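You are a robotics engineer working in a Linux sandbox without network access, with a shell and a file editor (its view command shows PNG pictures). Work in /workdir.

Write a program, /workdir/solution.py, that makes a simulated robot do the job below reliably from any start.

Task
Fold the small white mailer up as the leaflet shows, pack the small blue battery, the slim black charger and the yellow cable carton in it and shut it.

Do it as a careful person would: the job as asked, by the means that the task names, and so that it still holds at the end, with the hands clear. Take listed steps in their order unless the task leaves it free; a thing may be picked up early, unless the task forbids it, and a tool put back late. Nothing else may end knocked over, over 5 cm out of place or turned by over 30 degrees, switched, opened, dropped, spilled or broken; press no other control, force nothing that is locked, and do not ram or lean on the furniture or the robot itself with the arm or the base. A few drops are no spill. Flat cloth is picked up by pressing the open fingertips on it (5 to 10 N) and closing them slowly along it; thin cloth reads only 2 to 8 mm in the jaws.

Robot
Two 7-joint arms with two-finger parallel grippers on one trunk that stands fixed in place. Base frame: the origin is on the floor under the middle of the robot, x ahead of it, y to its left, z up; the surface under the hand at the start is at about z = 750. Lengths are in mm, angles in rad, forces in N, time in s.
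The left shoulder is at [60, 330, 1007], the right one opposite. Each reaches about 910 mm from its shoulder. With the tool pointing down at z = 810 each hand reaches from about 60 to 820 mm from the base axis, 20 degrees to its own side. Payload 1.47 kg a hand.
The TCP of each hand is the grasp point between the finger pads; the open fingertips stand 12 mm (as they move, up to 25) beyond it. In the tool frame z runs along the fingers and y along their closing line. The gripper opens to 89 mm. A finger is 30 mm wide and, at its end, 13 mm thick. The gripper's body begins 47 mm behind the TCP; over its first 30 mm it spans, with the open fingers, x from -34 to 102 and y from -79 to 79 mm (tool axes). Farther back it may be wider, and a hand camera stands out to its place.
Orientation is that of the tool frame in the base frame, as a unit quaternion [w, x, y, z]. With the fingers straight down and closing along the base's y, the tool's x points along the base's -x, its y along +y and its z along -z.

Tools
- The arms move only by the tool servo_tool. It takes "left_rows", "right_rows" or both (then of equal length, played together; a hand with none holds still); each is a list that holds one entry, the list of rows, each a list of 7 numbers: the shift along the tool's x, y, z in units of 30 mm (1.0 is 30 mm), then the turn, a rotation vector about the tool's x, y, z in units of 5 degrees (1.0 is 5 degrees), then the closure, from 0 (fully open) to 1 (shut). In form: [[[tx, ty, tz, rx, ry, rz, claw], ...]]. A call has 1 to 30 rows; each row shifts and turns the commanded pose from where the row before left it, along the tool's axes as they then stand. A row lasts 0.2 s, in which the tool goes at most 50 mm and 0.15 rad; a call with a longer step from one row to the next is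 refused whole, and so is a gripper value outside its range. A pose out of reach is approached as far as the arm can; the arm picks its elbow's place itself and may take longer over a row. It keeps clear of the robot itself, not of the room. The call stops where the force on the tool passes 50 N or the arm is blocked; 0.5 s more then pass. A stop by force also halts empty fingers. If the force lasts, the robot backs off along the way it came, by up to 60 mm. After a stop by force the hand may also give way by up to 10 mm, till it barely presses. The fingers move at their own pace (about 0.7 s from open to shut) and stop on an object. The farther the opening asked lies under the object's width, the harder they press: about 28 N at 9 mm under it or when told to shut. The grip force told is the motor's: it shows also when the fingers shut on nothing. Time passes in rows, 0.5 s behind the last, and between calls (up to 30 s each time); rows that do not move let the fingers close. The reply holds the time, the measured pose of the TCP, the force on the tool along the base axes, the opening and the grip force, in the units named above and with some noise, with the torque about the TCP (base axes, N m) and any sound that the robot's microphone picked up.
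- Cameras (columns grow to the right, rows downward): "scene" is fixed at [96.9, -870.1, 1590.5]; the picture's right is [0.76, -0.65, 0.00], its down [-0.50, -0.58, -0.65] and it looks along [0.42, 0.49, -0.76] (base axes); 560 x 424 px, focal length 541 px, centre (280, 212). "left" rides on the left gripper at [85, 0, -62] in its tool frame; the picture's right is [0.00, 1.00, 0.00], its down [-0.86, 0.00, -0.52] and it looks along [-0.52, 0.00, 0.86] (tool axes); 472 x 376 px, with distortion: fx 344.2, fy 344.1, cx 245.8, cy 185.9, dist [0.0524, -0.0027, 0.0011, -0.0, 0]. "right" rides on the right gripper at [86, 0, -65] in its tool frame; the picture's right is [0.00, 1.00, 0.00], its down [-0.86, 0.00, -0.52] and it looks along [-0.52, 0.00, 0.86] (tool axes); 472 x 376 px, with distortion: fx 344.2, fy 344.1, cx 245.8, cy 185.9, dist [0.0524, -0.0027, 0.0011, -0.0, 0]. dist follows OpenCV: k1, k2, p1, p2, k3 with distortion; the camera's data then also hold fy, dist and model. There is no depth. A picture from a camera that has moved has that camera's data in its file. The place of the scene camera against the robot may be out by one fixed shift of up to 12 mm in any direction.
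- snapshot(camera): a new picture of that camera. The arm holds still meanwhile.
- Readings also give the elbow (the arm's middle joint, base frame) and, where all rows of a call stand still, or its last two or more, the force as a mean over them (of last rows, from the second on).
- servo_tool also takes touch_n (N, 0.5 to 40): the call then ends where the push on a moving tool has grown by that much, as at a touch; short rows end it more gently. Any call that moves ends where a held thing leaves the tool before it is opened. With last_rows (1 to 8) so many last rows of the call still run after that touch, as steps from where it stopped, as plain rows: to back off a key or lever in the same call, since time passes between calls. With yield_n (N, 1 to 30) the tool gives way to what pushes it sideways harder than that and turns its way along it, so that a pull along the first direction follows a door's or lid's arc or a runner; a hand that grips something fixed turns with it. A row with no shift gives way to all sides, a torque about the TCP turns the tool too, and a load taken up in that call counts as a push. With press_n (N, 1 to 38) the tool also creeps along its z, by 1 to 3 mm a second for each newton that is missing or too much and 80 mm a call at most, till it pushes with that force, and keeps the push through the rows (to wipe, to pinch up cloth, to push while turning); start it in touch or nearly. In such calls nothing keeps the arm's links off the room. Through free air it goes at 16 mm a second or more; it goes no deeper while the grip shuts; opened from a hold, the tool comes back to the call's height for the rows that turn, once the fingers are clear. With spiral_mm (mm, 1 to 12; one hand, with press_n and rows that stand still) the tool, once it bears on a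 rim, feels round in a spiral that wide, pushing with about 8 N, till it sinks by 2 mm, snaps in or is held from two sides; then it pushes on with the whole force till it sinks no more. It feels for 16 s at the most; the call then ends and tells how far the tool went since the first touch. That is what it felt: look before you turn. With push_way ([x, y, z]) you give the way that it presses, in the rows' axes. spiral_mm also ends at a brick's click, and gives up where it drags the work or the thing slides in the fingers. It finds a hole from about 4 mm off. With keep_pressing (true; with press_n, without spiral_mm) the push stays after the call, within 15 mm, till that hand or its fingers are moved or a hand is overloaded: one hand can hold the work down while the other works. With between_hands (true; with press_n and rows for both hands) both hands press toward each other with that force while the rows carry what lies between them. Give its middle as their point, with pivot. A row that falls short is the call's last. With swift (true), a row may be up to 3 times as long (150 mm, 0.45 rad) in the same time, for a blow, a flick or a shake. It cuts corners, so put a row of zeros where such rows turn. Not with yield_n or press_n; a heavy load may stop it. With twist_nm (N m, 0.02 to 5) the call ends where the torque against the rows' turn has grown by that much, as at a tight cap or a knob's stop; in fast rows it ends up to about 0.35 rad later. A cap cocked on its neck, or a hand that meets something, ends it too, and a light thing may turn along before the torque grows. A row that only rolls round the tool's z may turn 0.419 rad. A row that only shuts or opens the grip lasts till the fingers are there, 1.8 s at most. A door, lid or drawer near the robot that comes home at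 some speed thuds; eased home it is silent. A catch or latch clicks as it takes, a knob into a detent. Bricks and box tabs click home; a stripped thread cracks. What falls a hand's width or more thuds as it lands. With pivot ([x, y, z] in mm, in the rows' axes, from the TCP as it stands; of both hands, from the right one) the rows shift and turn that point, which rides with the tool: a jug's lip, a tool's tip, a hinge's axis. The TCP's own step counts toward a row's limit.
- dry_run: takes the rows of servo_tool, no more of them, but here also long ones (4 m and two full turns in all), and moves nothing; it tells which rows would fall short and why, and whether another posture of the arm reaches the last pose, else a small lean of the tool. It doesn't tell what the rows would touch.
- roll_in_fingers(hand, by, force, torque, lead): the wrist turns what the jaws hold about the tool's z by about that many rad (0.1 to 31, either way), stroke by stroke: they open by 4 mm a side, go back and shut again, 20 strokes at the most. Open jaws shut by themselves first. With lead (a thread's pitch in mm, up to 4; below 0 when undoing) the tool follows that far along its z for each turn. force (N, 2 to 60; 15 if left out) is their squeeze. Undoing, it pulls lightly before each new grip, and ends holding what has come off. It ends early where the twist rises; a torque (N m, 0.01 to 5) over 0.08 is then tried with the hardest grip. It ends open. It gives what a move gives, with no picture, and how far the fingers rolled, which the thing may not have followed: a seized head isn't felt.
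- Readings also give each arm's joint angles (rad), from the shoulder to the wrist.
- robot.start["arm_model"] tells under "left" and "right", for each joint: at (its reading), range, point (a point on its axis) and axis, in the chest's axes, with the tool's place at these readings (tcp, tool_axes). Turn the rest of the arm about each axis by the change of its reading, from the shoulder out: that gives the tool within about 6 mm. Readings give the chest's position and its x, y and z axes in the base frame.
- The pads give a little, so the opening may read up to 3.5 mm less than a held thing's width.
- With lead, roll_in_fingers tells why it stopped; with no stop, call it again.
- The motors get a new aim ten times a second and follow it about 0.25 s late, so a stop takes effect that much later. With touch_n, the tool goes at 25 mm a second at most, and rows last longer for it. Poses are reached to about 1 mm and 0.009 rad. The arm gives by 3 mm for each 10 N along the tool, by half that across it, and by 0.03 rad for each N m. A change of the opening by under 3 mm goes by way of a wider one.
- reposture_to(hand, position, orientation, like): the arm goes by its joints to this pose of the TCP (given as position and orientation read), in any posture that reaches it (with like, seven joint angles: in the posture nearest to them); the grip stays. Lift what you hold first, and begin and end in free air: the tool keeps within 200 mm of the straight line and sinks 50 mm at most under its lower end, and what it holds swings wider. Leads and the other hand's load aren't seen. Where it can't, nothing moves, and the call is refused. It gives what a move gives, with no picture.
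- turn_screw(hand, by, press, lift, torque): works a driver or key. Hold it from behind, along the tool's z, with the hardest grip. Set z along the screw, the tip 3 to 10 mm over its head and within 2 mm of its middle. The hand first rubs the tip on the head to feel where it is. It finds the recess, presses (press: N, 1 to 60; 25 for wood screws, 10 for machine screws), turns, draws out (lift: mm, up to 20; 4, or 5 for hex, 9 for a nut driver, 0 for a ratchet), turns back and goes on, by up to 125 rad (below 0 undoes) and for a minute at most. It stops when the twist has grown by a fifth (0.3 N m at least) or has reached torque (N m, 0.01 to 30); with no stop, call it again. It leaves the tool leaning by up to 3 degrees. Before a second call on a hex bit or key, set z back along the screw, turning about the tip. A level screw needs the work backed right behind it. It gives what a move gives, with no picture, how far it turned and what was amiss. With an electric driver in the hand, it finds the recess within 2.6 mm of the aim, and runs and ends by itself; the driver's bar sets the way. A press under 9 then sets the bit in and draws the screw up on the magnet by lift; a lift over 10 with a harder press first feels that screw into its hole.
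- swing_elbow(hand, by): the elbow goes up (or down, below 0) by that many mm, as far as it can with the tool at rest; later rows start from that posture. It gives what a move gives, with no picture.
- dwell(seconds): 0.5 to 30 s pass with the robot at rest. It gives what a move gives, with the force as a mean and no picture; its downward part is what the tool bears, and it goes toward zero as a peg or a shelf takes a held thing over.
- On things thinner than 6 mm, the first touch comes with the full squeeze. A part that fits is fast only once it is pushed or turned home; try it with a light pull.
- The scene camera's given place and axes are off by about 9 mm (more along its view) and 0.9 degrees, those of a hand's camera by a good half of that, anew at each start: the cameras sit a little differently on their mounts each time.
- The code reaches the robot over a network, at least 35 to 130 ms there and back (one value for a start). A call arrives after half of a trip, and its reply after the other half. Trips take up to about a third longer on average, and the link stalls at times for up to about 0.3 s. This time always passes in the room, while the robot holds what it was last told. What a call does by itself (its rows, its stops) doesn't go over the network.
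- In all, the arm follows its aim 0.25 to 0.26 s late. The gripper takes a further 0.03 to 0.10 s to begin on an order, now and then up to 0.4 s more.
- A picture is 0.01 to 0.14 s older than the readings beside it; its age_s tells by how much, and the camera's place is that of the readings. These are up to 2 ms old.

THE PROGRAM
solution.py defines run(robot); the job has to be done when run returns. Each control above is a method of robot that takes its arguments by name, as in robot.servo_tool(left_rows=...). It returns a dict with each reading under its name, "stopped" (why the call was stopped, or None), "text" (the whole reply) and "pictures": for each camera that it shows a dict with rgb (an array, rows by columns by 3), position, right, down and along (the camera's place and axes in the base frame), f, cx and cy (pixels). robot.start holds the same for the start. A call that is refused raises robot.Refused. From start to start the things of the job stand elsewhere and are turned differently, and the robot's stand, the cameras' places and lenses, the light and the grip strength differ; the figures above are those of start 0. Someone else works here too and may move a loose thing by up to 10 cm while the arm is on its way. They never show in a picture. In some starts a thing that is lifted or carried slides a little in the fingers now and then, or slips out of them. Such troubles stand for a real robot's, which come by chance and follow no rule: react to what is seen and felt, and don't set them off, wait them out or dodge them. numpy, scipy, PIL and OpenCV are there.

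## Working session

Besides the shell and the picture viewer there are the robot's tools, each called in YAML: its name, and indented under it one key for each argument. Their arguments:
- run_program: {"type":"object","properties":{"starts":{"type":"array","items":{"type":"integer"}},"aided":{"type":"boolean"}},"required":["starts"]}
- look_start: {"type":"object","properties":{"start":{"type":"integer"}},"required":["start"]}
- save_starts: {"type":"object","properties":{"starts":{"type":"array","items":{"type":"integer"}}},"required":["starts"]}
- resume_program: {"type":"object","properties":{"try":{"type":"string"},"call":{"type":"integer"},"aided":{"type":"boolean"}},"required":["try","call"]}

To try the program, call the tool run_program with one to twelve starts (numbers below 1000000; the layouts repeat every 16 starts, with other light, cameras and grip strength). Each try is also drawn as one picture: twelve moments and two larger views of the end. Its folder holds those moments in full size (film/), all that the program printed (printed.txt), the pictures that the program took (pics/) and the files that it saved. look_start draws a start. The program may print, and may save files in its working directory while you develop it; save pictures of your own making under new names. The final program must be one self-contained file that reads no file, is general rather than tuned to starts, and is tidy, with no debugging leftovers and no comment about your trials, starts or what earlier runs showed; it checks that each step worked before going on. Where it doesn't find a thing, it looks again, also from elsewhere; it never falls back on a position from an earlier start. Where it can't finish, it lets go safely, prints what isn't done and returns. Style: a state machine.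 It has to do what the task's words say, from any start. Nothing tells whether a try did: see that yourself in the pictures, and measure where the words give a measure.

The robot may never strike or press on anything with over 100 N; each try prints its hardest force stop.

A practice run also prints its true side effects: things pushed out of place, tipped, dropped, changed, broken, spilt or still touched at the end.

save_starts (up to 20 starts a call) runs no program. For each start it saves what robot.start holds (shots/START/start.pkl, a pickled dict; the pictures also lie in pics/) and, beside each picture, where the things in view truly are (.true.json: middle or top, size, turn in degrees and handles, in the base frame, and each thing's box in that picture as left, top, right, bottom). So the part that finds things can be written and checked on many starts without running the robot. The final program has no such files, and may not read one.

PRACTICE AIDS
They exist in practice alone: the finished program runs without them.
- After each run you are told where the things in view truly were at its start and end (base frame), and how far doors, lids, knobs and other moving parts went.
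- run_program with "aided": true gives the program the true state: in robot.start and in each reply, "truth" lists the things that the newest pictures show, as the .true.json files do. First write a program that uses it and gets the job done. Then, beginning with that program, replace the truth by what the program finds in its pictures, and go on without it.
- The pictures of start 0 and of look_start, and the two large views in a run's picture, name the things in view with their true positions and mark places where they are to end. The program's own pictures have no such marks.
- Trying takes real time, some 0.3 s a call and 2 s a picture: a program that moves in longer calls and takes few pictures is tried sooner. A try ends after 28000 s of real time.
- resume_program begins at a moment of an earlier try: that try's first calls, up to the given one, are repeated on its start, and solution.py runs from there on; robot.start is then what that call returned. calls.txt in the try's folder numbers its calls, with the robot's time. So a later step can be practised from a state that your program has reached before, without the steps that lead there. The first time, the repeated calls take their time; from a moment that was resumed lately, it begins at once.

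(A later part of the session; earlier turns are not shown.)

run_program:
  starts: [176,177,178,180,181,182,184,185,186,187,189,191]

```text
start 176: the program ran to its end; ended at 761 s after 379 calls; force stops 0; side effects: none; picture: runs/084_start176/film.png
truly, at the start (base frame, mm): small white mailer middle [433.0, -15.0, 751.0], turned -122.0 degrees; small blue battery middle [664.0, 162.0, 759.0], turned 31.0 degrees; small white mailer inside top [436.0, -17.0, 753.0], turned -122.0 degrees; slim black charger middle [604.0, -228.0, 758.0], turned -109.0 degrees; yellow cable carton middle [686.0, -320.0, 758.0], turned 59.0 degrees; small white mailer left front ear middle [420.0, 120.0, 751.0], turned to -0.0 degrees (shut 90.0, open 0.0); small white mailer left outer wall middle [496.0, 87.0, 751.0], turned to -0.0 degrees (shut 90.0, open 0.0); small white mailer left wall top middle [515.0, 117.0, 751.0], turned to -0.0 degrees (shut 90.0, open 0.0); small white mailer left inner wall middle [533.0, 146.0, 751.0], turned to -0.0 degrees (shut 90.0, open 0.0); small white mailer front wall middle [362.0, 29.0, 751.0], turned to 0.0 degrees (shut 90.0, open 0.0); small white mailer left back ear middle [559.0, 33.0, 751.0], turned to 0.0 degrees (shut 90.0, open 0.0); small white mailer back wall middle [503.0, -59.0, 751.0], turned to -0.0 degrees (shut 90.0, open 0.0); small white mailer left lid wing middle [625.0, -17.0, 751.0], turned to 0.0 degrees (shut 90.0, open 0.0); small white mailer right front ear middle [306.0, -63.0, 751.0], turned to -0.0 degrees (shut 90.0, open 0.0); small white mailer right outer wall middle [369.0, -116.0, 751.0], turned to -0.0 degrees (shut 90.0, open 0.0); small white mailer lid middle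 [572.0, -102.0, 751.0], turned to -0.0 degrees (shut 90.0, open 0.0)
truly, at the end (base frame, mm): small white mailer left wall top middle [383.0, 50.0, 815.0], turned to 89.7 degrees (shut 90.0, open 0.0); small white mailer left outer wall middle [383.0, 54.0, 783.0], turned to 89.5 degrees (shut 90.0, open 0.0); small white mailer left lid wing middle [386.0, 42.0, 789.0], turned to 89.4 degrees (shut 90.0, open 0.0); small white mailer left inner wall middle [383.0, 47.0, 784.0], turned to 89.6 degrees (shut 90.0, open 0.0); small white mailer left front ear middle [351.0, 51.0, 784.0], turned to 89.4 degrees (shut 90.0, open 0.0); small white mailer right wall top middle [380.0, -120.0, 814.0], turned to 92.7 degrees (shut 90.0, open 0.0); small white mailer lid middle [384.0, -35.0, 812.0], turned to 93.4 degrees (shut 90.0, open 0.0); small white mailer right outer wall middle [380.0, -123.0, 783.0], turned to 89.5 degrees (shut 90.0, open 0.0); small white mailer right lid wing middle [384.0, -112.0, 789.0], turned to 90.3 degrees (shut 90.0, open 0.0); small white mailer right inner wall middle [380.0, -116.0, 784.0], turned to 86.7 degrees (shut 90.0, open 0.0); small white mailer right front ear middle [348.0, -119.0, 784.0], turned to 89.4 degrees (shut 90.0, open 0.0); small white mailer back wall middle [433.0, -36.0, 783.0], turned to 89.2 degrees (shut 90.0, open 0.0); small white mailer tuck flap middle [333.0, -34.0, 782.0], turned to 85.9 degrees (shut 90.0, open 0.0); small white mailer front wall middle [327.0, -34.0, 783.0], turned to 84.4 degrees (shut 90.0, open 0.0); red switch of the socket block middle [430.0, 355.0, 778.0], turned to -12.0 degrees (shut -12.0, open 12.0); mailer leaflet middle [590.0, -623.0, 883.0], turned -96.0 degrees
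truly, parts that move: small white mailer left front ear turns from 90 (shut) to 0 (open) degrees: -0 at the start, -32.3 to 172 on the way, 89.4 at the end; small white mailer left outer wall turns from 90 (shut) to 0 (open) degrees: -0 at the start, -0 to 90.5 on the way, 89.5 at the end; small white mailer left wall top turns from 90 (shut) to 0 (open) degrees: -0 at the start, -0 to 97.3 on the way, 89.7 at the end; small white mailer left inner wall turns from 90 (shut) to 0 (open) degrees: -0 at the start, -0 to 109.1 on the way, 89.6 at the end; small white mailer front wall turns from 90 (shut) to 0 (open) degrees: 0 at the start, 0 to 148.7 on the way, 84.4 at the end; small white mailer left back ear turns from 90 (shut) to 0 (open) degrees: 0 at the start, -48.1 to 172 on the way, 89.4 at the end; small white mailer back wall turns from 90 (shut) to 0 (open) degrees: -0 at the start, -0 to 154.8 on the way, 89.2 at the end; small white mailer left lid wing turns from 90 (shut) to 0 (open) degrees: 0 at the start, 0 to 172 on the way, 89.4 at the end
Trouble in "fold the right ears": the mailer is not where it was
The mailer is folded, packed and shut.

start 177: the program ran to its end; ended at 691 s after 340 calls; force stops 0; side effects: none; picture: runs/084_start177/film.png
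truly, at the start (base frame, mm): small white mailer middle [592.0, -20.0, 751.0], turned 159.0 degrees; small blue battery middle [719.0, 205.0, 759.0], turned -171.0 degrees; small white mailer inside top [591.0, -24.0, 753.0], turned 159.0 degrees; slim black charger middle [636.0, -304.0, 758.0], turned 56.0 degrees; yellow cable carton middle [799.0, -206.0, 758.0], turned -159.0 degrees; small white mailer tuck flap middle [507.0, -247.0, 751.0], turned to -0.0 degrees (shut 90.0, open 0.0); small white mailer right lid wing middle [440.0, -138.0, 751.0], turned to 0.0 degrees (shut 90.0, open 0.0); small white mailer lid middle [534.0, -174.0, 751.0], turned to -0.0 degrees (shut 90.0, open 0.0); small white mailer right inner wall middle [416.0, 47.0, 751.0], turned to -0.0 degrees (shut 90.0, open 0.0); small white mailer right wall top middle [448.0, 35.0, 751.0], turned to -0.0 degrees (shut 90.0, open 0.0); small white mailer right outer wall middle [480.0, 22.0, 751.0], turned to -0.0 degrees (shut 90.0, open 0.0); small white mailer right front ear middle [521.0, 94.0, 751.0], turned to -0.0 degrees (shut 90.0, open 0.0); small white mailer left lid wing middle [628.0, -209.0, 751.0], turned to 0.0 degrees (shut 90.0, open 0.0); small white mailer right back ear middle [463.0, -58.0, 751.0], turned to 0.0 degrees (shut 90.0, open 0.0); small white mailer back wall middle [563.0, -98.0, 751.0], turned to -0.0 degrees (shut 90.0, open 0.0); small white mailer left back ear middle [664.0, -135.0, 751.0], turned to 0.0 degrees (shut 90.0, open 0.0)
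truly, at the end (base frame, mm): small white mailer left wall top middle [445.0, 94.0, 815.0], turned to 89.9 degrees (shut 90.0, open 0.0); small white mailer left outer wall middle [445.0, 98.0, 783.0], turned to 89.6 degrees (shut 90.0, open 0.0); small white mailer left lid wing middle [446.0, 86.0, 789.0], turned to 90.7 degrees (shut 90.0, open 0.0); small white mailer left front ear middle [413.0, 94.0, 783.0], turned to 89.4 degrees (shut 90.0, open 0.0); small white mailer right wall top middle [444.0, -76.0, 814.0], turned to 94.3 degrees (shut 90.0, open 0.0); small white mailer lid middle [445.0, 9.0, 812.0], turned to 91.4 degrees (shut 90.0, open 0.0); small white mailer right outer wall middle [444.0, -80.0, 783.0], turned to 89.6 degrees (shut 90.0, open 0.0); small white mailer right lid wing middle [445.0, -68.0, 789.0], turned to 90.7 degrees (shut 90.0, open 0.0); small white mailer right front ear middle [412.0, -76.0, 783.0], turned to 89.4 degrees (shut 90.0, open 0.0); small white mailer right inner wall middle [444.0, -72.0, 783.0], turned to 85.0 degrees (shut 90.0, open 0.0); small white mailer back wall middle [495.0, 9.0, 783.0], turned to 91.2 degrees (shut 90.0, open 0.0); small white mailer tuck flap middle [395.0, 9.0, 782.0], turned to 88.1 degrees (shut 90.0, open 0.0); small white mailer front wall middle [390.0, 9.0, 783.0], turned to 84.9 degrees (shut 90.0, open 0.0)
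truly, parts that move: small white mailer tuck flap turns from 90 (shut) to 0 (open) degrees: -0 at the start, -1 to 114.6 on the way, 88.1 at the end; small white mailer right lid wing turns from 90 (shut) to 0 (open) degrees: 0 at the start, 0 to 172 on the way, 90.7 at the end; small white mailer lid turns from 90 (shut) to 0 (open) degrees: -0 at the start, -6.7 to 91.5 on the way, 91.4 at the end; small white mailer right inner wall turns from 90 (shut) to 0 (open) degrees: -0 at the start, -0.1 to 107.5 on the way, 85 at the end; small white mailer right wall top turns from 90 (shut) to 0 (open) degrees: -0 at the start, -1.1 to 96.4 on the way, 94.3 at the end; small white mailer right outer wall turns from 90 (shut) to 0 (open) degrees: -0 at the start, -0 to 90.4 on the way, 89.6 at the end; small white mailer right front ear turns from 90 (shut) to 0 (open) degrees: -0 at the start, -24.7 to 172 on the way, 89.4 at the end; small white mailer left lid wing turns from 90 (shut) to 0 (open) degrees: 0 at the start, 0 to 172 on the way, 90.7 at the end
The mailer is folded, packed and shut.

start 178: the program ran to its end; ended at 665 s after 346 calls; force stops 0; side effects: none; picture: runs/084_start178/film.png
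truly, at the start (base frame, mm): small white mailer middle [385.0, 43.0, 751.0], turned -105.0 degrees; small blue battery middle [581.0, 199.0, 759.0], turned 66.0 degrees; small white mailer inside top [389.0, 42.0, 753.0], turned -105.0 degrees; slim black charger middle [581.0, -183.0, 758.0], turned 5.0 degrees; yellow cable carton middle [589.0, -277.0, 758.0], turned 8.0 degrees; small white mailer right lid wing middle [519.0, -96.0, 751.0], turned to 0.0 degrees (shut 90.0, open 0.0); small white mailer left wall top middle [424.0, 192.0, 751.0], turned to -0.0 degrees (shut 90.0, open 0.0); small white mailer left outer wall middle [415.0, 159.0, 751.0], turned to -0.0 degrees (shut 90.0, open 0.0); small white mailer left inner wall middle [433.0, 225.0, 751.0], turned to -0.0 degrees (shut 90.0, open 0.0); small white mailer right back ear middle [437.0, -82.0, 751.0], turned to 0.0 degrees (shut 90.0, open 0.0); small white mailer left back ear middle [491.0, 126.0, 751.0], turned to 0.0 degrees (shut 90.0, open 0.0); small white mailer left front ear middle [333.0, 167.0, 751.0], turned to -0.0 degrees (shut 90.0, open 0.0); small white mailer right inner wall middle [337.0, -140.0, 751.0], turned to -0.0 degrees (shut 90.0, open 0.0); small white mailer right wall top middle [346.0, -107.0, 751.0], turned to -0.0 degrees (shut 90.0, open 0.0); small white mailer right outer wall middle [355.0, -73.0, 751.0], turned to -0.0 degrees (shut 90.0, open 0.0); small white mailer back wall middle [466.0, 22.0, 751.0], turned to -0.0 degrees (shut 90.0, open 0.0)
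truly, at the end (base frame, mm): small white mailer left wall top middle [374.0, 114.0, 815.0], turned to 89.2 degrees (shut 90.0, open 0.0); small white mailer left outer wall middle [374.0, 117.0, 783.0], turned to 89.5 degrees (shut 90.0, open 0.0); small white mailer left lid wing middle [378.0, 105.0, 789.0], turned to 89.8 degrees (shut 90.0, open 0.0); small white mailer left inner wall middle [374.0, 110.0, 784.0], turned to 90.1 degrees (shut 90.0, open 0.0); small white mailer left front ear middle [342.0, 113.0, 784.0], turned to 89.4 degrees (shut 90.0, open 0.0); small white mailer right wall top middle [375.0, -57.0, 814.0], turned to 92.5 degrees (shut 90.0, open 0.0); small white mailer lid middle [377.0, 28.0, 812.0], turned to 93.4 degrees (shut 90.0, open 0.0); small white mailer right outer wall middle [375.0, -60.0, 783.0], turned to 89.5 degrees (shut 90.0, open 0.0); small white mailer right lid wing middle [378.0, -49.0, 789.0], turned to 90.3 degrees (shut 90.0, open 0.0); small white mailer right front ear middle [343.0, -57.0, 784.0], turned to 89.5 degrees (shut 90.0, open 0.0); small white mailer right inner wall middle [375.0, -53.0, 784.0], turned to 86.9 degrees (shut 90.0, open 0.0); small white mailer back wall middle [426.0, 28.0, 783.0], turned to 89.2 degrees (shut 90.0, open 0.0); small white mailer tuck flap middle [327.0, 28.0, 782.0], turned to 85.8 degrees (shut 90.0, open 0.0); small white mailer front wall middle [320.0, 28.0, 783.0], turned to 84.3 degrees (shut 90.0, open 0.0); mailer leaflet middle [591.0, -554.0, 883.0], turned -93.0 degrees
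truly, parts that move: small white mailer right lid wing turns from 90 (shut) to 0 (open) degrees: 0 at the start, 0 to 172 on the way, 90.3 at the end; small white mailer left wall top turns from 90 (shut) to 0 (open) degrees: -0 at the start, -0 to 96.6 on the way, 89.2 at the end; small white mailer left outer wall turns from 90 (shut) to 0 (open) degrees: -0 at the start, -0 to 90.7 on the way, 89.5 at the end; small white mailer left inner wall turns from 90 (shut) to 0 (open) degrees: -0 at the start, -0 to 108.2 on the way, 90.1 at the end; small white mailer right back ear turns from 90 (shut) to 0 (open) degrees: 0 at the start, -44.7 to 172 on the way, 89.4 at the end; small white mailer left back ear turns from 90 (shut) to 0 (open) degrees: 0 at the start, -44.7 to 172 on the way, 89.4 at the end; small white mailer left front ear turns from 90 (shut) to 0 (open) degrees: -0 at the start, -36.2 to 172 on the way, 89.4 at the end; small white mailer right inner wall turns from 90 (shut) to 0 (open) degrees: -0 at the start, -0.2 to 102.7 on the way, 86.9 at the end
Trouble in "pack the charger": the slim black charger is not in the fingers
The mailer is folded, packed and shut.

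start 180: the program ran to its end; ended at 693 s after 350 calls; force stops 0; side effects: none; picture: runs/084_start180/film.png
truly, at the start (base frame, mm): small white mailer middle [515.0, 186.0, 751.0], turned 159.0 degrees; small blue battery middle [636.0, 347.0, 759.0], turned -174.0 degrees; small white mailer inside top [513.0, 182.0, 753.0], turned 159.0 degrees; slim black charger middle [627.0, -95.0, 758.0], turned -134.0 degrees; yellow cable carton middle [627.0, -180.0, 758.0], turned -80.0 degrees; small white mailer tuck flap middle [427.0, -40.0, 751.0], turned to -0.0 degrees (shut 90.0, open 0.0); small white mailer lid middle [455.0, 33.0, 751.0], turned to -0.0 degrees (shut 90.0, open 0.0); small white mailer right lid wing middle [362.0, 69.0, 751.0], turned to 0.0 degrees (shut 90.0, open 0.0); small white mailer right wall top middle [370.0, 242.0, 751.0], turned to -0.0 degrees (shut 90.0, open 0.0); small white mailer right outer wall middle [403.0, 229.0, 751.0], turned to -0.0 degrees (shut 90.0, open 0.0); small white mailer right inner wall middle [339.0, 254.0, 751.0], turned to -0.0 degrees (shut 90.0, open 0.0); small white mailer right front ear middle [444.0, 301.0, 751.0], turned to -0.0 degrees (shut 90.0, open 0.0); small white mailer left lid wing middle [549.0, -3.0, 751.0], turned to 0.0 degrees (shut 90.0, open 0.0); small white mailer right back ear middle [385.0, 149.0, 751.0], turned to 0.0 degrees (shut 90.0, open 0.0); small white mailer back wall middle [485.0, 108.0, 751.0], turned to -0.0 degrees (shut 90.0, open 0.0); small white mailer front wall middle [545.0, 263.0, 751.0], turned to -0.0 degrees (shut 90.0, open 0.0)
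truly, at the end (base frame, mm): small white mailer left wall top middle [381.0, 173.0, 815.0], turned to 85.0 degrees (shut 90.0, open 0.0); small white mailer left outer wall middle [381.0, 176.0, 783.0], turned to 89.6 degrees (shut 90.0, open 0.0); small white mailer left lid wing middle [385.0, 165.0, 789.0], turned to 90.3 degrees (shut 90.0, open 0.0); small white mailer left inner wall middle [381.0, 169.0, 784.0], turned to 94.3 degrees (shut 90.0, open 0.0); small white mailer left front ear middle [349.0, 173.0, 784.0], turned to 89.4 degrees (shut 90.0, open 0.0); small white mailer right wall top middle [381.0, 2.0, 814.0], turned to 91.3 degrees (shut 90.0, open 0.0); small white mailer lid middle [384.0, 88.0, 812.0], turned to 93.5 degrees (shut 90.0, open 0.0); small white mailer right outer wall middle [381.0, -1.0, 783.0], turned to 89.5 degrees (shut 90.0, open 0.0); small white mailer right lid wing middle [385.0, 11.0, 789.0], turned to 90.1 degrees (shut 90.0, open 0.0); small white mailer right front ear middle [349.0, 3.0, 784.0], turned to 89.4 degrees (shut 90.0, open 0.0); small white mailer right inner wall middle [381.0, 6.0, 784.0], turned to 88.1 degrees (shut 90.0, open 0.0); small white mailer back wall middle [433.0, 88.0, 783.0], turned to 89.1 degrees (shut 90.0, open 0.0); small white mailer tuck flap middle [333.0, 88.0, 782.0], turned to 85.7 degrees (shut 90.0, open 0.0); small white mailer front wall middle [327.0, 88.0, 783.0], turned to 84.1 degrees (shut 90.0, open 0.0); mailer leaflet middle [588.0, -470.0, 883.0], turned -91.0 degrees
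truly, parts that move: small white mailer tuck flap turns from 90 (shut) to 0 (open) degrees: -0 at the start, -1.1 to 117.6 on the way, 85.7 at the end; small white mailer lid turns from 90 (shut) to 0 (open) degrees: -0 at the start, -6.6 to 93.5 on the way, 93.5 at the end; small white mailer right lid wing turns from 90 (shut) to 0 (open) degrees: 0 at the start, 0 to 172 on the way, 90.1 at the end; small white mailer right wall top turns from 90 (shut) to 0 (open) degrees: -0 at the start, -1.1 to 91.4 on the way, 91.3 at the end; small white mailer right outer wall turns from 90 (shut) to 0 (open) degrees: -0 at the start, -0.1 to 90.7 on the way, 89.5 at the end; small white mailer right inner wall turns from 90 (shut) to 0 (open) degrees: -0 at the start, -0.1 to 109.4 on the way, 88.1 at the end; small white mailer right front ear turns from 90 (shut) to 0 (open) degrees: -0 at the start, -27.9 to 172 on the way, 89.4 at the end; small white mailer left lid wing turns from 90 (shut) to 0 (open) degrees: 0 at the start, 0 to 172 on the way, 90.3 at the end
The mailer is folded, packed and shut.

start 181: the program ran to its end; ended at 668 s after 335 calls; force stops 0; side effects: none; picture: runs/084_start181/film.png
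truly, at the start (base frame, mm): small white mailer middle [436.0, 34.0, 751.0], turned -84.0 degrees; small blue battery middle [587.0, 328.0, 759.0], turned -5.0 degrees; small white mailer inside top [440.0, 34.0, 753.0], turned -84.0 degrees; yellow cable carton middle [707.0, -158.0, 758.0], turned -111.0 degrees; mailer leaflet middle [648.0, -570.0, 883.0], turned -91.0 degrees; small white mailer left outer wall middle [424.0, 153.0, 751.0], turned to -0.0 degrees (shut 90.0, open 0.0); small white mailer left wall top middle [420.0, 188.0, 751.0], turned to -0.0 degrees (shut 90.0, open 0.0); small white mailer left back ear middle [506.0, 149.0, 751.0], turned to 0.0 degrees (shut 90.0, open 0.0); small white mailer left inner wall middle [417.0, 221.0, 751.0], turned to -0.0 degrees (shut 90.0, open 0.0); small white mailer left front ear middle [344.0, 132.0, 751.0], turned to -0.0 degrees (shut 90.0, open 0.0); small white mailer back wall middle [519.0, 42.0, 751.0], turned to -0.0 degrees (shut 90.0, open 0.0); small white mailer left lid wing middle [589.0, 150.0, 751.0], turned to 0.0 degrees (shut 90.0, open 0.0); small white mailer front wall middle [354.0, 25.0, 751.0], turned to 0.0 degrees (shut 90.0, open 0.0); small white mailer lid middle [600.0, 51.0, 751.0], turned to -0.0 degrees (shut 90.0, open 0.0); small white mailer right back ear middle [529.0, -65.0, 751.0], turned to 0.0 degrees (shut 90.0, open 0.0); small white mailer right outer wall middle [449.0, -86.0, 751.0], turned to -0.0 degrees (shut 90.0, open 0.0)
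truly, at the end (base frame, mm): small white mailer left wall top middle [385.0, 103.0, 815.0], turned to 85.7 degrees (shut 90.0, open 0.0); small white mailer left outer wall middle [385.0, 106.0, 783.0], turned to 89.6 degrees (shut 90.0, open 0.0); small white mailer left lid wing middle [390.0, 95.0, 789.0], turned to 89.4 degrees (shut 90.0, open 0.0); small white mailer left inner wall middle [386.0, 99.0, 784.0], turned to 93.7 degrees (shut 90.0, open 0.0); small white mailer left front ear middle [354.0, 101.0, 783.0], turned to 89.4 degrees (shut 90.0, open 0.0); small white mailer right wall top middle [394.0, -68.0, 814.0], turned to 93.7 degrees (shut 90.0, open 0.0); small white mailer lid middle [392.0, 18.0, 812.0], turned to 93.4 degrees (shut 90.0, open 0.0); small white mailer right outer wall middle [395.0, -71.0, 783.0], turned to 89.6 degrees (shut 90.0, open 0.0); small white mailer right lid wing middle [398.0, -59.0, 789.0], turned to 90.1 degrees (shut 90.0, open 0.0); small white mailer right front ear middle [363.0, -69.0, 783.0], turned to 89.4 degrees (shut 90.0, open 0.0); small white mailer right inner wall middle [394.0, -64.0, 783.0], turned to 85.7 degrees (shut 90.0, open 0.0); small white mailer back wall middle [442.0, 20.0, 783.0], turned to 89.2 degrees (shut 90.0, open 0.0); small white mailer tuck flap middle [342.0, 15.0, 782.0], turned to 85.8 degrees (shut 90.0, open 0.0); small white mailer front wall middle [336.0, 15.0, 783.0], turned to 84.8 degrees (shut 90.0, open 0.0); mailer leaflet middle [648.0, -570.0, 883.0], turned -91.0 degrees
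truly, parts that move: small white mailer left outer wall turns from 90 (shut) to 0 (open) degrees: -0 at the start, -0 to 90.4 on the way, 89.6 at the end; small white mailer left wall top turns from 90 (shut) to 0 (open) degrees: -0 at the start, -0 to 96.7 on the way, 85.7 at the end; small white mailer left back ear turns from 90 (shut) to 0 (open) degrees: 0 at the start, -51.6 to 172 on the way, 89.4 at the end; small white mailer left inner wall turns from 90 (shut) to 0 (open) degrees: -0 at the start, -0 to 103.6 on the way, 93.7 at the end; small white mailer left front ear turns from 90 (shut) to 0 (open) degrees: -0 at the start, -29 to 172 on the way, 89.4 at the end; small white mailer back wall turns from 90 (shut) to 0 (open) degrees: -0 at the start, -0 to 155.7 on the way, 89.2 at the end; small white mailer left lid wing turns from 90 (shut) to 0 (open) degrees: 0 at the start, 0 to 172 on the way, 89.4 at the end; small white mailer front wall turns from 90 (shut) to 0 (open) degrees: 0 at the start, 0 to 147.7 on the way, 84.8 at the end
The mailer is folded, packed and shut.

start 182: the program ran to its end; ended at 690 s after 335 calls; force stops 0; side effects: none; picture: runs/084_start182/film.png
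truly, at the start (base frame, mm): small white mailer middle [571.0, 96.0, 751.0], turned -50.0 degrees; small blue battery middle [681.0, 348.0, 759.0], turned 177.0 degrees; small white mailer inside top [574.0, 98.0, 753.0], turned -50.0 degrees; slim black charger middle [795.0, -64.0, 758.0], turned -29.0 degrees; yellow cable carton middle [789.0, -208.0, 758.0], turned -32.0 degrees; small white mailer left inner wall middle [449.0, 240.0, 751.0], turned to -0.0 degrees (shut 90.0, open 0.0); small white mailer left wall top middle [471.0, 214.0, 751.0], turned to -0.0 degrees (shut 90.0, open 0.0); small white mailer left outer wall middle [493.0, 187.0, 751.0], turned to -0.0 degrees (shut 90.0, open 0.0); small white mailer left back ear middle [564.0, 230.0, 751.0], turned to 0.0 degrees (shut 90.0, open 0.0); red switch of the socket block middle [530.0, 455.0, 778.0], turned to -12.0 degrees (shut -12.0, open 12.0); small white mailer left front ear middle [439.0, 125.0, 751.0], turned to -0.0 degrees (shut 90.0, open 0.0); small white mailer left lid wing middle [632.0, 278.0, 751.0], turned to 0.0 degrees (shut 90.0, open 0.0); small white mailer back wall middle [635.0, 149.0, 751.0], turned to -0.0 degrees (shut 90.0, open 0.0); small white mailer front wall middle [508.0, 42.0, 751.0], turned to 0.0 degrees (shut 90.0, open 0.0); small white mailer lid middle [697.0, 202.0, 751.0], turned to -0.0 degrees (shut 90.0, open 0.0); small white mailer right front ear middle [578.0, -39.0, 751.0], turned to -0.0 degrees (shut 90.0, open 0.0)
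truly, at the end (base frame, mm): small white mailer left wall top middle [437.0, 160.0, 815.0], turned to 89.3 degrees (shut 90.0, open 0.0); small white mailer left outer wall middle [437.0, 163.0, 783.0], turned to 89.5 degrees (shut 90.0, open 0.0); small white mailer left lid wing middle [440.0, 151.0, 789.0], turned to 90.6 degrees (shut 90.0, open 0.0); small white mailer left inner wall middle [437.0, 156.0, 784.0], turned to 90.1 degrees (shut 90.0, open 0.0); small white mailer left front ear middle [405.0, 161.0, 783.0], turned to 89.4 degrees (shut 90.0, open 0.0); small white mailer right wall top middle [432.0, -11.0, 814.0], turned to 94.6 degrees (shut 90.0, open 0.0); small white mailer lid middle [436.0, 75.0, 812.0], turned to 92.9 degrees (shut 90.0, open 0.0); small white mailer right outer wall middle [432.0, -14.0, 783.0], turned to 89.6 degrees (shut 90.0, open 0.0); small white mailer right lid wing middle [435.0, -2.0, 789.0], turned to 91.0 degrees (shut 90.0, open 0.0); small white mailer right inner wall middle [432.0, -7.0, 783.0], turned to 84.7 degrees (shut 90.0, open 0.0); small white mailer right front ear middle [400.0, -10.0, 783.0], turned to 89.5 degrees (shut 90.0, open 0.0); small white mailer back wall middle [486.0, 73.0, 783.0], turned to 89.8 degrees (shut 90.0, open 0.0); small white mailer tuck flap middle [386.0, 76.0, 782.0], turned to 86.5 degrees (shut 90.0, open 0.0); small white mailer front wall middle [380.0, 76.0, 783.0], turned to 84.9 degrees (shut 90.0, open 0.0)
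truly, parts that move: small white mailer left inner wall turns from 90 (shut) to 0 (open) degrees: -0 at the start, -0 to 109.2 on the way, 90.1 at the end; small white mailer left wall top turns from 90 (shut) to 0 (open) degrees: -0 at the start, -0 to 96.3 on the way, 89.3 at the end; small white mailer left outer wall turns from 90 (shut) to 0 (open) degrees: -0 at the start, -0 to 90.5 on the way, 89.5 at the end; small white mailer left back ear turns from 90 (shut) to 0 (open) degrees: 0 at the start, -49.5 to 172 on the way, 89.4 at the end; red switch of the socket block turns from -12 (shut) to 12 (open) degrees: -12 at the start, -12 to -12 on the way, -12 at the end; small white mailer left front ear turns from 90 (shut) to 0 (open) degrees: -0 at the start, -27.9 to 172 on the way, 89.4 at the end; small white mailer left lid wing turns from 90 (shut) to 0 (open) degrees: 0 at the start, 0 to 172 on the way, 90.6 at the end; small white mailer back wall turns from 90 (shut) to 0 (open) degrees: -0 at the start, -0 to 155.1 on the way, 89.8 at the end
The mailer is folded, packed and shut.

start 184: the program ran to its end; ended at 686 s after 336 calls; force stops 0; side effects: none; picture: runs/084_start184/film.png
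truly, at the start (base frame, mm): small white mailer middle [484.0, 35.0, 751.0], turned -89.0 degrees; small blue battery middle [651.0, 280.0, 759.0], turned -34.0 degrees; small white mailer inside top [488.0, 35.0, 753.0], turned -89.0 degrees; slim black charger middle [575.0, -246.0, 758.0], turned 107.0 degrees; yellow cable carton middle [587.0, -321.0, 758.0], turned -111.0 degrees; small white mailer left front ear middle [401.0, 141.0, 751.0], turned to -0.0 degrees (shut 90.0, open 0.0); small white mailer left wall top middle [482.0, 190.0, 751.0], turned to -0.0 degrees (shut 90.0, open 0.0); small white mailer left outer wall middle [482.0, 155.0, 751.0], turned to -0.0 degrees (shut 90.0, open 0.0); small white mailer left inner wall middle [481.0, 224.0, 751.0], turned to 0.0 degrees (shut 90.0, open 0.0); small white mailer left back ear middle [564.0, 143.0, 751.0], turned to 0.0 degrees (shut 90.0, open 0.0); small white mailer front wall middle [401.0, 34.0, 751.0], turned to 0.0 degrees (shut 90.0, open 0.0); red switch of the socket block middle [480.0, 405.0, 778.0], turned to -12.0 degrees (shut -12.0, open 12.0); small white mailer back wall middle [567.0, 36.0, 751.0], turned to -0.0 degrees (shut 90.0, open 0.0); small white mailer left lid wing middle [647.0, 137.0, 751.0], turned to 0.0 degrees (shut 90.0, open 0.0); small white mailer right inner wall middle [486.0, -154.0, 751.0], turned to 0.0 degrees (shut 90.0, open 0.0); small white mailer right front ear middle [403.0, -74.0, 751.0], turned to -0.0 degrees (shut 90.0, open 0.0)
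truly, at the end (base frame, mm): small white mailer left wall top middle [387.0, 102.0, 815.0], turned to 89.2 degrees (shut 90.0, open 0.0); small white mailer left outer wall middle [387.0, 106.0, 783.0], turned to 89.5 degrees (shut 90.0, open 0.0); small white mailer left lid wing middle [390.0, 94.0, 789.0], turned to 90.6 degrees (shut 90.0, open 0.0); small white mailer left inner wall middle [387.0, 98.0, 784.0], turned to 90.1 degrees (shut 90.0, open 0.0); small white mailer left front ear middle [355.0, 102.0, 784.0], turned to 89.4 degrees (shut 90.0, open 0.0); small white mailer right wall top middle [387.0, -68.0, 814.0], turned to 93.3 degrees (shut 90.0, open 0.0); small white mailer lid middle [389.0, 17.0, 812.0], turned to 93.0 degrees (shut 90.0, open 0.0); small white mailer right outer wall middle [387.0, -72.0, 783.0], turned to 89.6 degrees (shut 90.0, open 0.0); small white mailer right lid wing middle [390.0, -60.0, 789.0], turned to 90.7 degrees (shut 90.0, open 0.0); small white mailer right inner wall middle [387.0, -64.0, 783.0], turned to 86.0 degrees (shut 90.0, open 0.0); small white mailer right front ear middle [355.0, -68.0, 784.0], turned to 89.4 degrees (shut 90.0, open 0.0); small white mailer back wall middle [438.0, 17.0, 783.0], turned to 89.6 degrees (shut 90.0, open 0.0); small white mailer tuck flap middle [338.0, 17.0, 782.0], turned to 86.3 degrees (shut 90.0, open 0.0); small white mailer front wall middle [332.0, 17.0, 783.0], turned to 84.7 degrees (shut 90.0, open 0.0)
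truly, parts that move: small white mailer left front ear turns from 90 (shut) to 0 (open) degrees: -0 at the start, -29.8 to 172 on the way, 89.4 at the end; small white mailer left wall top turns from 90 (shut) to 0 (open) degrees: -0 at the start, -0 to 97.5 on the way, 89.2 at the end; small white mailer left outer wall turns from 90 (shut) to 0 (open) degrees: -0 at the start, -0 to 90.4 on the way, 89.5 at the end; small white mailer left inner wall turns from 90 (shut) to 0 (open) degrees: 0 at the start, 0 to 100.6 on the way, 90.1 at the end; small white mailer left back ear turns from 90 (shut) to 0 (open) degrees: 0 at the start, -49.8 to 172 on the way, 89.4 at the end; small white mailer front wall turns from 90 (shut) to 0 (open) degrees: 0 at the start, 0 to 147.9 on the way, 84.7 at the end; red switch of the socket block turns from -12 (shut) to 12 (open) degrees: -12 at the start, -12 to -12 on the way, -12 at the end; small white mailer back wall turns from 90 (shut) to 0 (open) degrees: -0 at the start, -0 to 155.1 on the way, 89.6 at the end
The mailer is folded, packed and shut.

start 185: the program ran to its end; ended at 781 s after 379 calls; force stops 0; side effects: none; picture: runs/084_start185/film.png
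truly, at the start (base frame, mm): small white mailer middle [613.0, 115.0, 751.0], turned 3.0 degrees; small blue battery middle [635.0, 436.0, 759.0], turned 129.0 degrees; small white mailer inside top [613.0, 119.0, 753.0], turned 3.0 degrees; slim black charger middle [742.0, -61.0, 758.0], turned -30.0 degrees; yellow cable carton middle [733.0, -169.0, 758.0], turned 28.0 degrees; small white mailer left lid wing middle [504.0, 273.0, 751.0], turned to 0.0 degrees (shut 90.0, open 0.0); small white mailer left back ear middle [501.0, 190.0, 751.0], turned to 0.0 degrees (shut 90.0, open 0.0); small white mailer left inner wall middle [425.0, 104.0, 751.0], turned to -0.0 degrees (shut 90.0, open 0.0); small white mailer left wall top middle [459.0, 106.0, 751.0], turned to -0.0 degrees (shut 90.0, open 0.0); small white mailer left outer wall middle [494.0, 108.0, 751.0], turned to -0.0 degrees (shut 90.0, open 0.0); small white mailer lid middle [603.0, 280.0, 751.0], turned to -0.0 degrees (shut 90.0, open 0.0); mailer leaflet middle [689.0, -444.0, 883.0], turned -88.0 degrees; small white mailer back wall middle [608.0, 198.0, 751.0], turned to -0.0 degrees (shut 90.0, open 0.0); small white mailer tuck flap middle [599.0, 357.0, 751.0], turned to -0.0 degrees (shut 90.0, open 0.0); small white mailer left front ear middle [511.0, 28.0, 751.0], turned to -0.0 degrees (shut 90.0, open 0.0)
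truly, at the end (base frame, mm): small white mailer left wall top middle [437.0, 176.0, 815.0], turned to 85.3 degrees (shut 90.0, open 0.0); small white mailer left outer wall middle [437.0, 179.0, 783.0], turned to 89.5 degrees (shut 90.0, open 0.0); small white mailer left lid wing middle [442.0, 168.0, 789.0], turned to 90.6 degrees (shut 90.0, open 0.0); small white mailer left inner wall middle [437.0, 172.0, 784.0], turned to 94.0 degrees (shut 90.0, open 0.0); small white mailer left front ear middle [405.0, 175.0, 784.0], turned to 89.4 degrees (shut 90.0, open 0.0); small white mailer right wall top middle [443.0, 6.0, 814.0], turned to 91.7 degrees (shut 90.0, open 0.0); small white mailer lid middle [443.0, 91.0, 812.0], turned to 94.3 degrees (shut 90.0, open 0.0); small white mailer right outer wall middle [443.0, 2.0, 783.0], turned to 89.5 degrees (shut 90.0, open 0.0); small white mailer right lid wing middle [447.0, 14.0, 789.0], turned to 90.4 degrees (shut 90.0, open 0.0); small white mailer right inner wall middle [442.0, 9.0, 784.0], turned to 87.6 degrees (shut 90.0, open 0.0); small white mailer right front ear middle [411.0, 5.0, 784.0], turned to 89.4 degrees (shut 90.0, open 0.0); small white mailer right back ear middle [472.0, 7.0, 782.0], turned to 89.4 degrees (shut 90.0, open 0.0); small white mailer back wall middle [492.0, 93.0, 783.0], turned to 88.3 degrees (shut 90.0, open 0.0); small white mailer tuck flap middle [392.0, 89.0, 782.0], turned to 84.9 degrees (shut 90.0, open 0.0); small white mailer front wall middle [385.0, 89.0, 783.0], turned to 84.1 degrees (shut 90.0, open 0.0); mailer leaflet middle [689.0, -444.0, 883.0], turned -88.0 degrees
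truly, parts that move: small white mailer left lid wing turns from 90 (shut) to 0 (open) degrees: 0 at the start, 0 to 172 on the way, 90.6 at the end; small white mailer left back ear turns from 90 (shut) to 0 (open) degrees: 0 at the start, -51.5 to 172 on the way, 89.4 at the end; small white mailer left inner wall turns from 90 (shut) to 0 (open) degrees: -0 at the start, -0 to 108.6 on the way, 94 at the end; small white mailer left wall top turns from 90 (shut) to 0 (open) degrees: -0 at the start, -0 to 96.8 on the way, 85.3 at the end; small white mailer left outer wall turns from 90 (shut) to 0 (open) degrees: -0 at the start, -0 to 90.4 on the way, 89.5 at the end; small white mailer lid turns from 90 (shut) to 0 (open) degrees: -0 at the start, -7.8 to 94.8 on the way, 94.3 at the end; small white mailer back wall turns from 90 (shut) to 0 (open) degrees: -0 at the start, -0 to 155.7 on the way, 88.3 at the end; small white mailer tuck flap turns from 90 (shut) to 0 (open) degrees: -0 at the start, -0.5 to 114 on the way, 84.9 at the end
Trouble in "pack the cable carton": the yellow cable carton is not in the fingers
The mailer is folded, packed and shut.

start 186: the program ran to its end; ended at 677 s after 345 calls; force stops 0; side effects: none; picture: runs/084_start186/film.png
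truly, at the start (base frame, mm): small white mailer middle [409.0, 86.0, 751.0], turned -121.0 degrees; small blue battery middle [665.0, 170.0, 759.0], turned -147.0 degrees; small white mailer inside top [412.0, 84.0, 753.0], turned -121.0 degrees; slim black charger middle [704.0, -88.0, 758.0], turned -147.0 degrees; yellow cable carton middle [539.0, -253.0, 758.0], turned 126.0 degrees; small white mailer left front ear middle [395.0, 220.0, 751.0], turned to -0.0 degrees (shut 90.0, open 0.0); small white mailer left outer wall middle [471.0, 189.0, 751.0], turned to -0.0 degrees (shut 90.0, open 0.0); small white mailer left wall top middle [489.0, 218.0, 751.0], turned to -0.0 degrees (shut 90.0, open 0.0); small white mailer left inner wall middle [507.0, 247.0, 751.0], turned to -0.0 degrees (shut 90.0, open 0.0); small white mailer front wall middle [338.0, 129.0, 751.0], turned to 0.0 degrees (shut 90.0, open 0.0); small white mailer left back ear middle [534.0, 136.0, 751.0], turned to 0.0 degrees (shut 90.0, open 0.0); small white mailer back wall middle [480.0, 43.0, 751.0], turned to -0.0 degrees (shut 90.0, open 0.0); small white mailer right lid wing middle [498.0, -85.0, 751.0], turned to 0.0 degrees (shut 90.0, open 0.0); small white mailer right back ear middle [423.0, -48.0, 751.0], turned to 0.0 degrees (shut 90.0, open 0.0); small white mailer right inner wall middle [311.0, -76.0, 751.0], turned to -0.0 degrees (shut 90.0, open 0.0); small white mailer left lid wing middle [601.0, 86.0, 751.0], turned to 0.0 degrees (shut 90.0, open 0.0)
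truly, at the end (base frame, mm): small white mailer left wall top middle [384.0, 156.0, 815.0], turned to 87.6 degrees (shut 90.0, open 0.0); small white mailer left outer wall middle [385.0, 160.0, 783.0], turned to 89.5 degrees (shut 90.0, open 0.0); small white mailer left lid wing middle [388.0, 148.0, 789.0], turned to 90.5 degrees (shut 90.0, open 0.0); small white mailer left inner wall middle [384.0, 153.0, 784.0], turned to 91.7 degrees (shut 90.0, open 0.0); small white mailer left front ear middle [353.0, 157.0, 784.0], turned to 89.4 degrees (shut 90.0, open 0.0); small white mailer right wall top middle [379.0, -14.0, 814.0], turned to 93.5 degrees (shut 90.0, open 0.0); small white mailer lid middle [384.0, 71.0, 812.0], turned to 93.1 degrees (shut 90.0, open 0.0); small white mailer right outer wall middle [379.0, -17.0, 783.0], turned to 89.6 degrees (shut 90.0, open 0.0); small white mailer right lid wing middle [383.0, -5.0, 789.0], turned to 90.7 degrees (shut 90.0, open 0.0); small white mailer right front ear middle [347.0, -13.0, 784.0], turned to 89.4 degrees (shut 90.0, open 0.0); small white mailer right inner wall middle [379.0, -10.0, 783.0], turned to 85.8 degrees (shut 90.0, open 0.0); small white mailer back wall middle [434.0, 70.0, 783.0], turned to 89.5 degrees (shut 90.0, open 0.0); small white mailer tuck flap middle [334.0, 73.0, 782.0], turned to 86.2 degrees (shut 90.0, open 0.0); small white mailer front wall middle [327.0, 73.0, 783.0], turned to 84.6 degrees (shut 90.0, open 0.0)
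truly, parts that move: small white mailer left front ear turns from 90 (shut) to 0 (open) degrees: -0 at the start, -30.8 to 172 on the way, 89.4 at the end; small white mailer left outer wall turns from 90 (shut) to 0 (open) degrees: -0 at the start, -0 to 90.7 on the way, 89.5 at the end; small white mailer left wall top turns from 90 (shut) to 0 (open) degrees: -0 at the start, -0 to 96.4 on the way, 87.6 at the end; small white mailer left inner wall turns from 90 (shut) to 0 (open) degrees: -0 at the start, -0 to 108.5 on the way, 91.7 at the end; small white mailer front wall turns from 90 (shut) to 0 (open) degrees: 0 at the start, 0 to 148.3 on the way, 84.6 at the end; small white mailer left back ear turns from 90 (shut) to 0 (open) degrees: 0 at the start, -40.1 to 172 on the way, 89.4 at the end; small white mailer back wall turns from 90 (shut) to 0 (open) degrees: -0 at the start, -0 to 152.4 on the way, 89.5 at the end; small white mailer right lid wing turns from 90 (shut) to 0 (open) degrees: 0 at the start, 0 to 172 on the way, 90.7 at the end
The mailer is folded, packed and shut.

start 187: the program ran to its end; ended at 714 s after 333 calls; force stops 0; side effects: none; picture: runs/084_start187/film.png
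truly, at the start (base frame, mm): small white mailer middle [580.0, -80.0, 751.0], turned -83.0 degrees; small blue battery middle [708.0, 208.0, 759.0], turned 17.0 degrees; small white mailer inside top [584.0, -79.0, 753.0], turned -83.0 degrees; slim black charger middle [728.0, -272.0, 758.0], turned -133.0 degrees; yellow cable carton middle [795.0, -387.0, 758.0], turned -79.0 degrees; small white mailer left front ear middle [485.0, 17.0, 751.0], turned to -0.0 degrees (shut 90.0, open 0.0); small white mailer right front ear middle [512.0, -197.0, 751.0], turned to -0.0 degrees (shut 90.0, open 0.0); small white mailer left wall top middle [560.0, 74.0, 751.0], turned to -0.0 degrees (shut 90.0, open 0.0); small white mailer left inner wall middle [555.0, 108.0, 751.0], turned to -0.0 degrees (shut 90.0, open 0.0); small white mailer left outer wall middle [564.0, 39.0, 751.0], turned to -0.0 degrees (shut 90.0, open 0.0); small white mailer front wall middle [498.0, -90.0, 751.0], turned to 0.0 degrees (shut 90.0, open 0.0); small white mailer right wall top middle [599.0, -233.0, 751.0], turned to -0.0 degrees (shut 90.0, open 0.0); small white mailer right outer wall middle [595.0, -199.0, 751.0], turned to -0.0 degrees (shut 90.0, open 0.0); small white mailer right inner wall middle [604.0, -267.0, 751.0], turned to -0.0 degrees (shut 90.0, open 0.0); small white mailer left back ear middle [647.0, 37.0, 751.0], turned to 0.0 degrees (shut 90.0, open 0.0); small white mailer right back ear middle [674.0, -176.0, 751.0], turned to 0.0 degrees (shut 90.0, open 0.0)
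truly, at the end (base frame, mm): small white mailer left wall top middle [455.0, 98.0, 815.0], turned to 89.1 degrees (shut 90.0, open 0.0); small white mailer left outer wall middle [455.0, 101.0, 783.0], turned to 89.5 degrees (shut 90.0, open 0.0); small white mailer left lid wing middle [457.0, 89.0, 789.0], turned to 90.1 degrees (shut 90.0, open 0.0); small white mailer left front ear middle [422.0, 99.0, 784.0], turned to 89.4 degrees (shut 90.0, open 0.0); small white mailer right wall top middle [449.0, -73.0, 815.0], turned to 90.4 degrees (shut 90.0, open 0.0); small white mailer lid middle [453.0, 12.0, 812.0], turned to 92.6 degrees (shut 90.0, open 0.0); small white mailer right outer wall middle [449.0, -76.0, 783.0], turned to 89.5 degrees (shut 90.0, open 0.0); small white mailer right lid wing middle [452.0, -64.0, 789.0], turned to 90.4 degrees (shut 90.0, open 0.0); small white mailer right inner wall middle [449.0, -69.0, 784.0], turned to 88.9 degrees (shut 90.0, open 0.0); small white mailer right front ear middle [417.0, -72.0, 784.0], turned to 89.4 degrees (shut 90.0, open 0.0); small white mailer back wall middle [503.0, 11.0, 783.0], turned to 90.0 degrees (shut 90.0, open 0.0); small white mailer tuck flap middle [404.0, 14.0, 782.0], turned to 86.7 degrees (shut 90.0, open 0.0); small white mailer front wall middle [397.0, 14.0, 782.0], turned to 83.7 degrees (shut 90.0, open 0.0)
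truly, parts that move: small white mailer left front ear turns from 90 (shut) to 0 (open) degrees: -0 at the start, -0.1 to 172 on the way, 89.4 at the end; small white mailer right front ear turns from 90 (shut) to 0 (open) degrees: -0 at the start, -0 to 172 on the way, 89.4 at the end; small white mailer left wall top turns from 90 (shut) to 0 (open) degrees: -0 at the start, -0 to 96.8 on the way, 89.1 at the end; small white mailer left inner wall turns from 90 (shut) to 0 (open) degrees: -0 at the start, -0 to 101.3 on the way, 90.3 at the end; small white mailer left outer wall turns from 90 (shut) to 0 (open) degrees: -0 at the start, -0 to 90.5 on the way, 89.5 at the end; small white mailer front wall turns from 90 (shut) to 0 (open) degrees: 0 at the start, 0 to 133.9 on the way, 83.7 at the end; small white mailer right wall top turns from 90 (shut) to 0 (open) degrees: -0 at the start, -1.1 to 96.7 on the way, 90.4 at the end; small white mailer right outer wall turns from 90 (shut) to 0 (open) degrees: -0 at the start, -0 to 90.5 on the way, 89.5 at the end
The mailer is folded, packed and shut.

start 189: the program ran to its end; ended at 761 s after 380 calls; force stops 0; side effects: none; picture: runs/084_start189/film.png
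truly, at the start (base frame, mm): small white mailer middle [457.0, -38.0, 751.0], turned 162.0 degrees; small blue battery middle [528.0, 151.0, 759.0], turned 45.0 degrees; small white mailer inside top [456.0, -41.0, 753.0], turned 162.0 degrees; slim black charger middle [645.0, -216.0, 758.0], turned -44.0 degrees; yellow cable carton middle [636.0, -340.0, 758.0], turned -56.0 degrees; small white mailer front wall middle [482.0, 41.0, 751.0], turned to 0.0 degrees (shut 90.0, open 0.0); small white mailer lid middle [408.0, -194.0, 751.0], turned to -0.0 degrees (shut 90.0, open 0.0); small white mailer right front ear middle [380.0, 73.0, 751.0], turned to -0.0 degrees (shut 90.0, open 0.0); small white mailer tuck flap middle [384.0, -268.0, 751.0], turned to -0.0 degrees (shut 90.0, open 0.0); small white mailer left lid wing middle [503.0, -225.0, 751.0], turned to 0.0 degrees (shut 90.0, open 0.0); small white mailer back wall middle [432.0, -117.0, 751.0], turned to -0.0 degrees (shut 90.0, open 0.0); small white mailer right lid wing middle [312.0, -164.0, 751.0], turned to 0.0 degrees (shut 90.0, open 0.0); small white mailer right outer wall middle [343.0, -1.0, 751.0], turned to -0.0 degrees (shut 90.0, open 0.0); small white mailer left front ear middle [585.0, 8.0, 751.0], turned to -0.0 degrees (shut 90.0, open 0.0); small white mailer left back ear middle [535.0, -148.0, 751.0], turned to 0.0 degrees (shut 90.0, open 0.0); small white mailer right back ear middle [330.0, -83.0, 751.0], turned to 0.0 degrees (shut 90.0, open 0.0)
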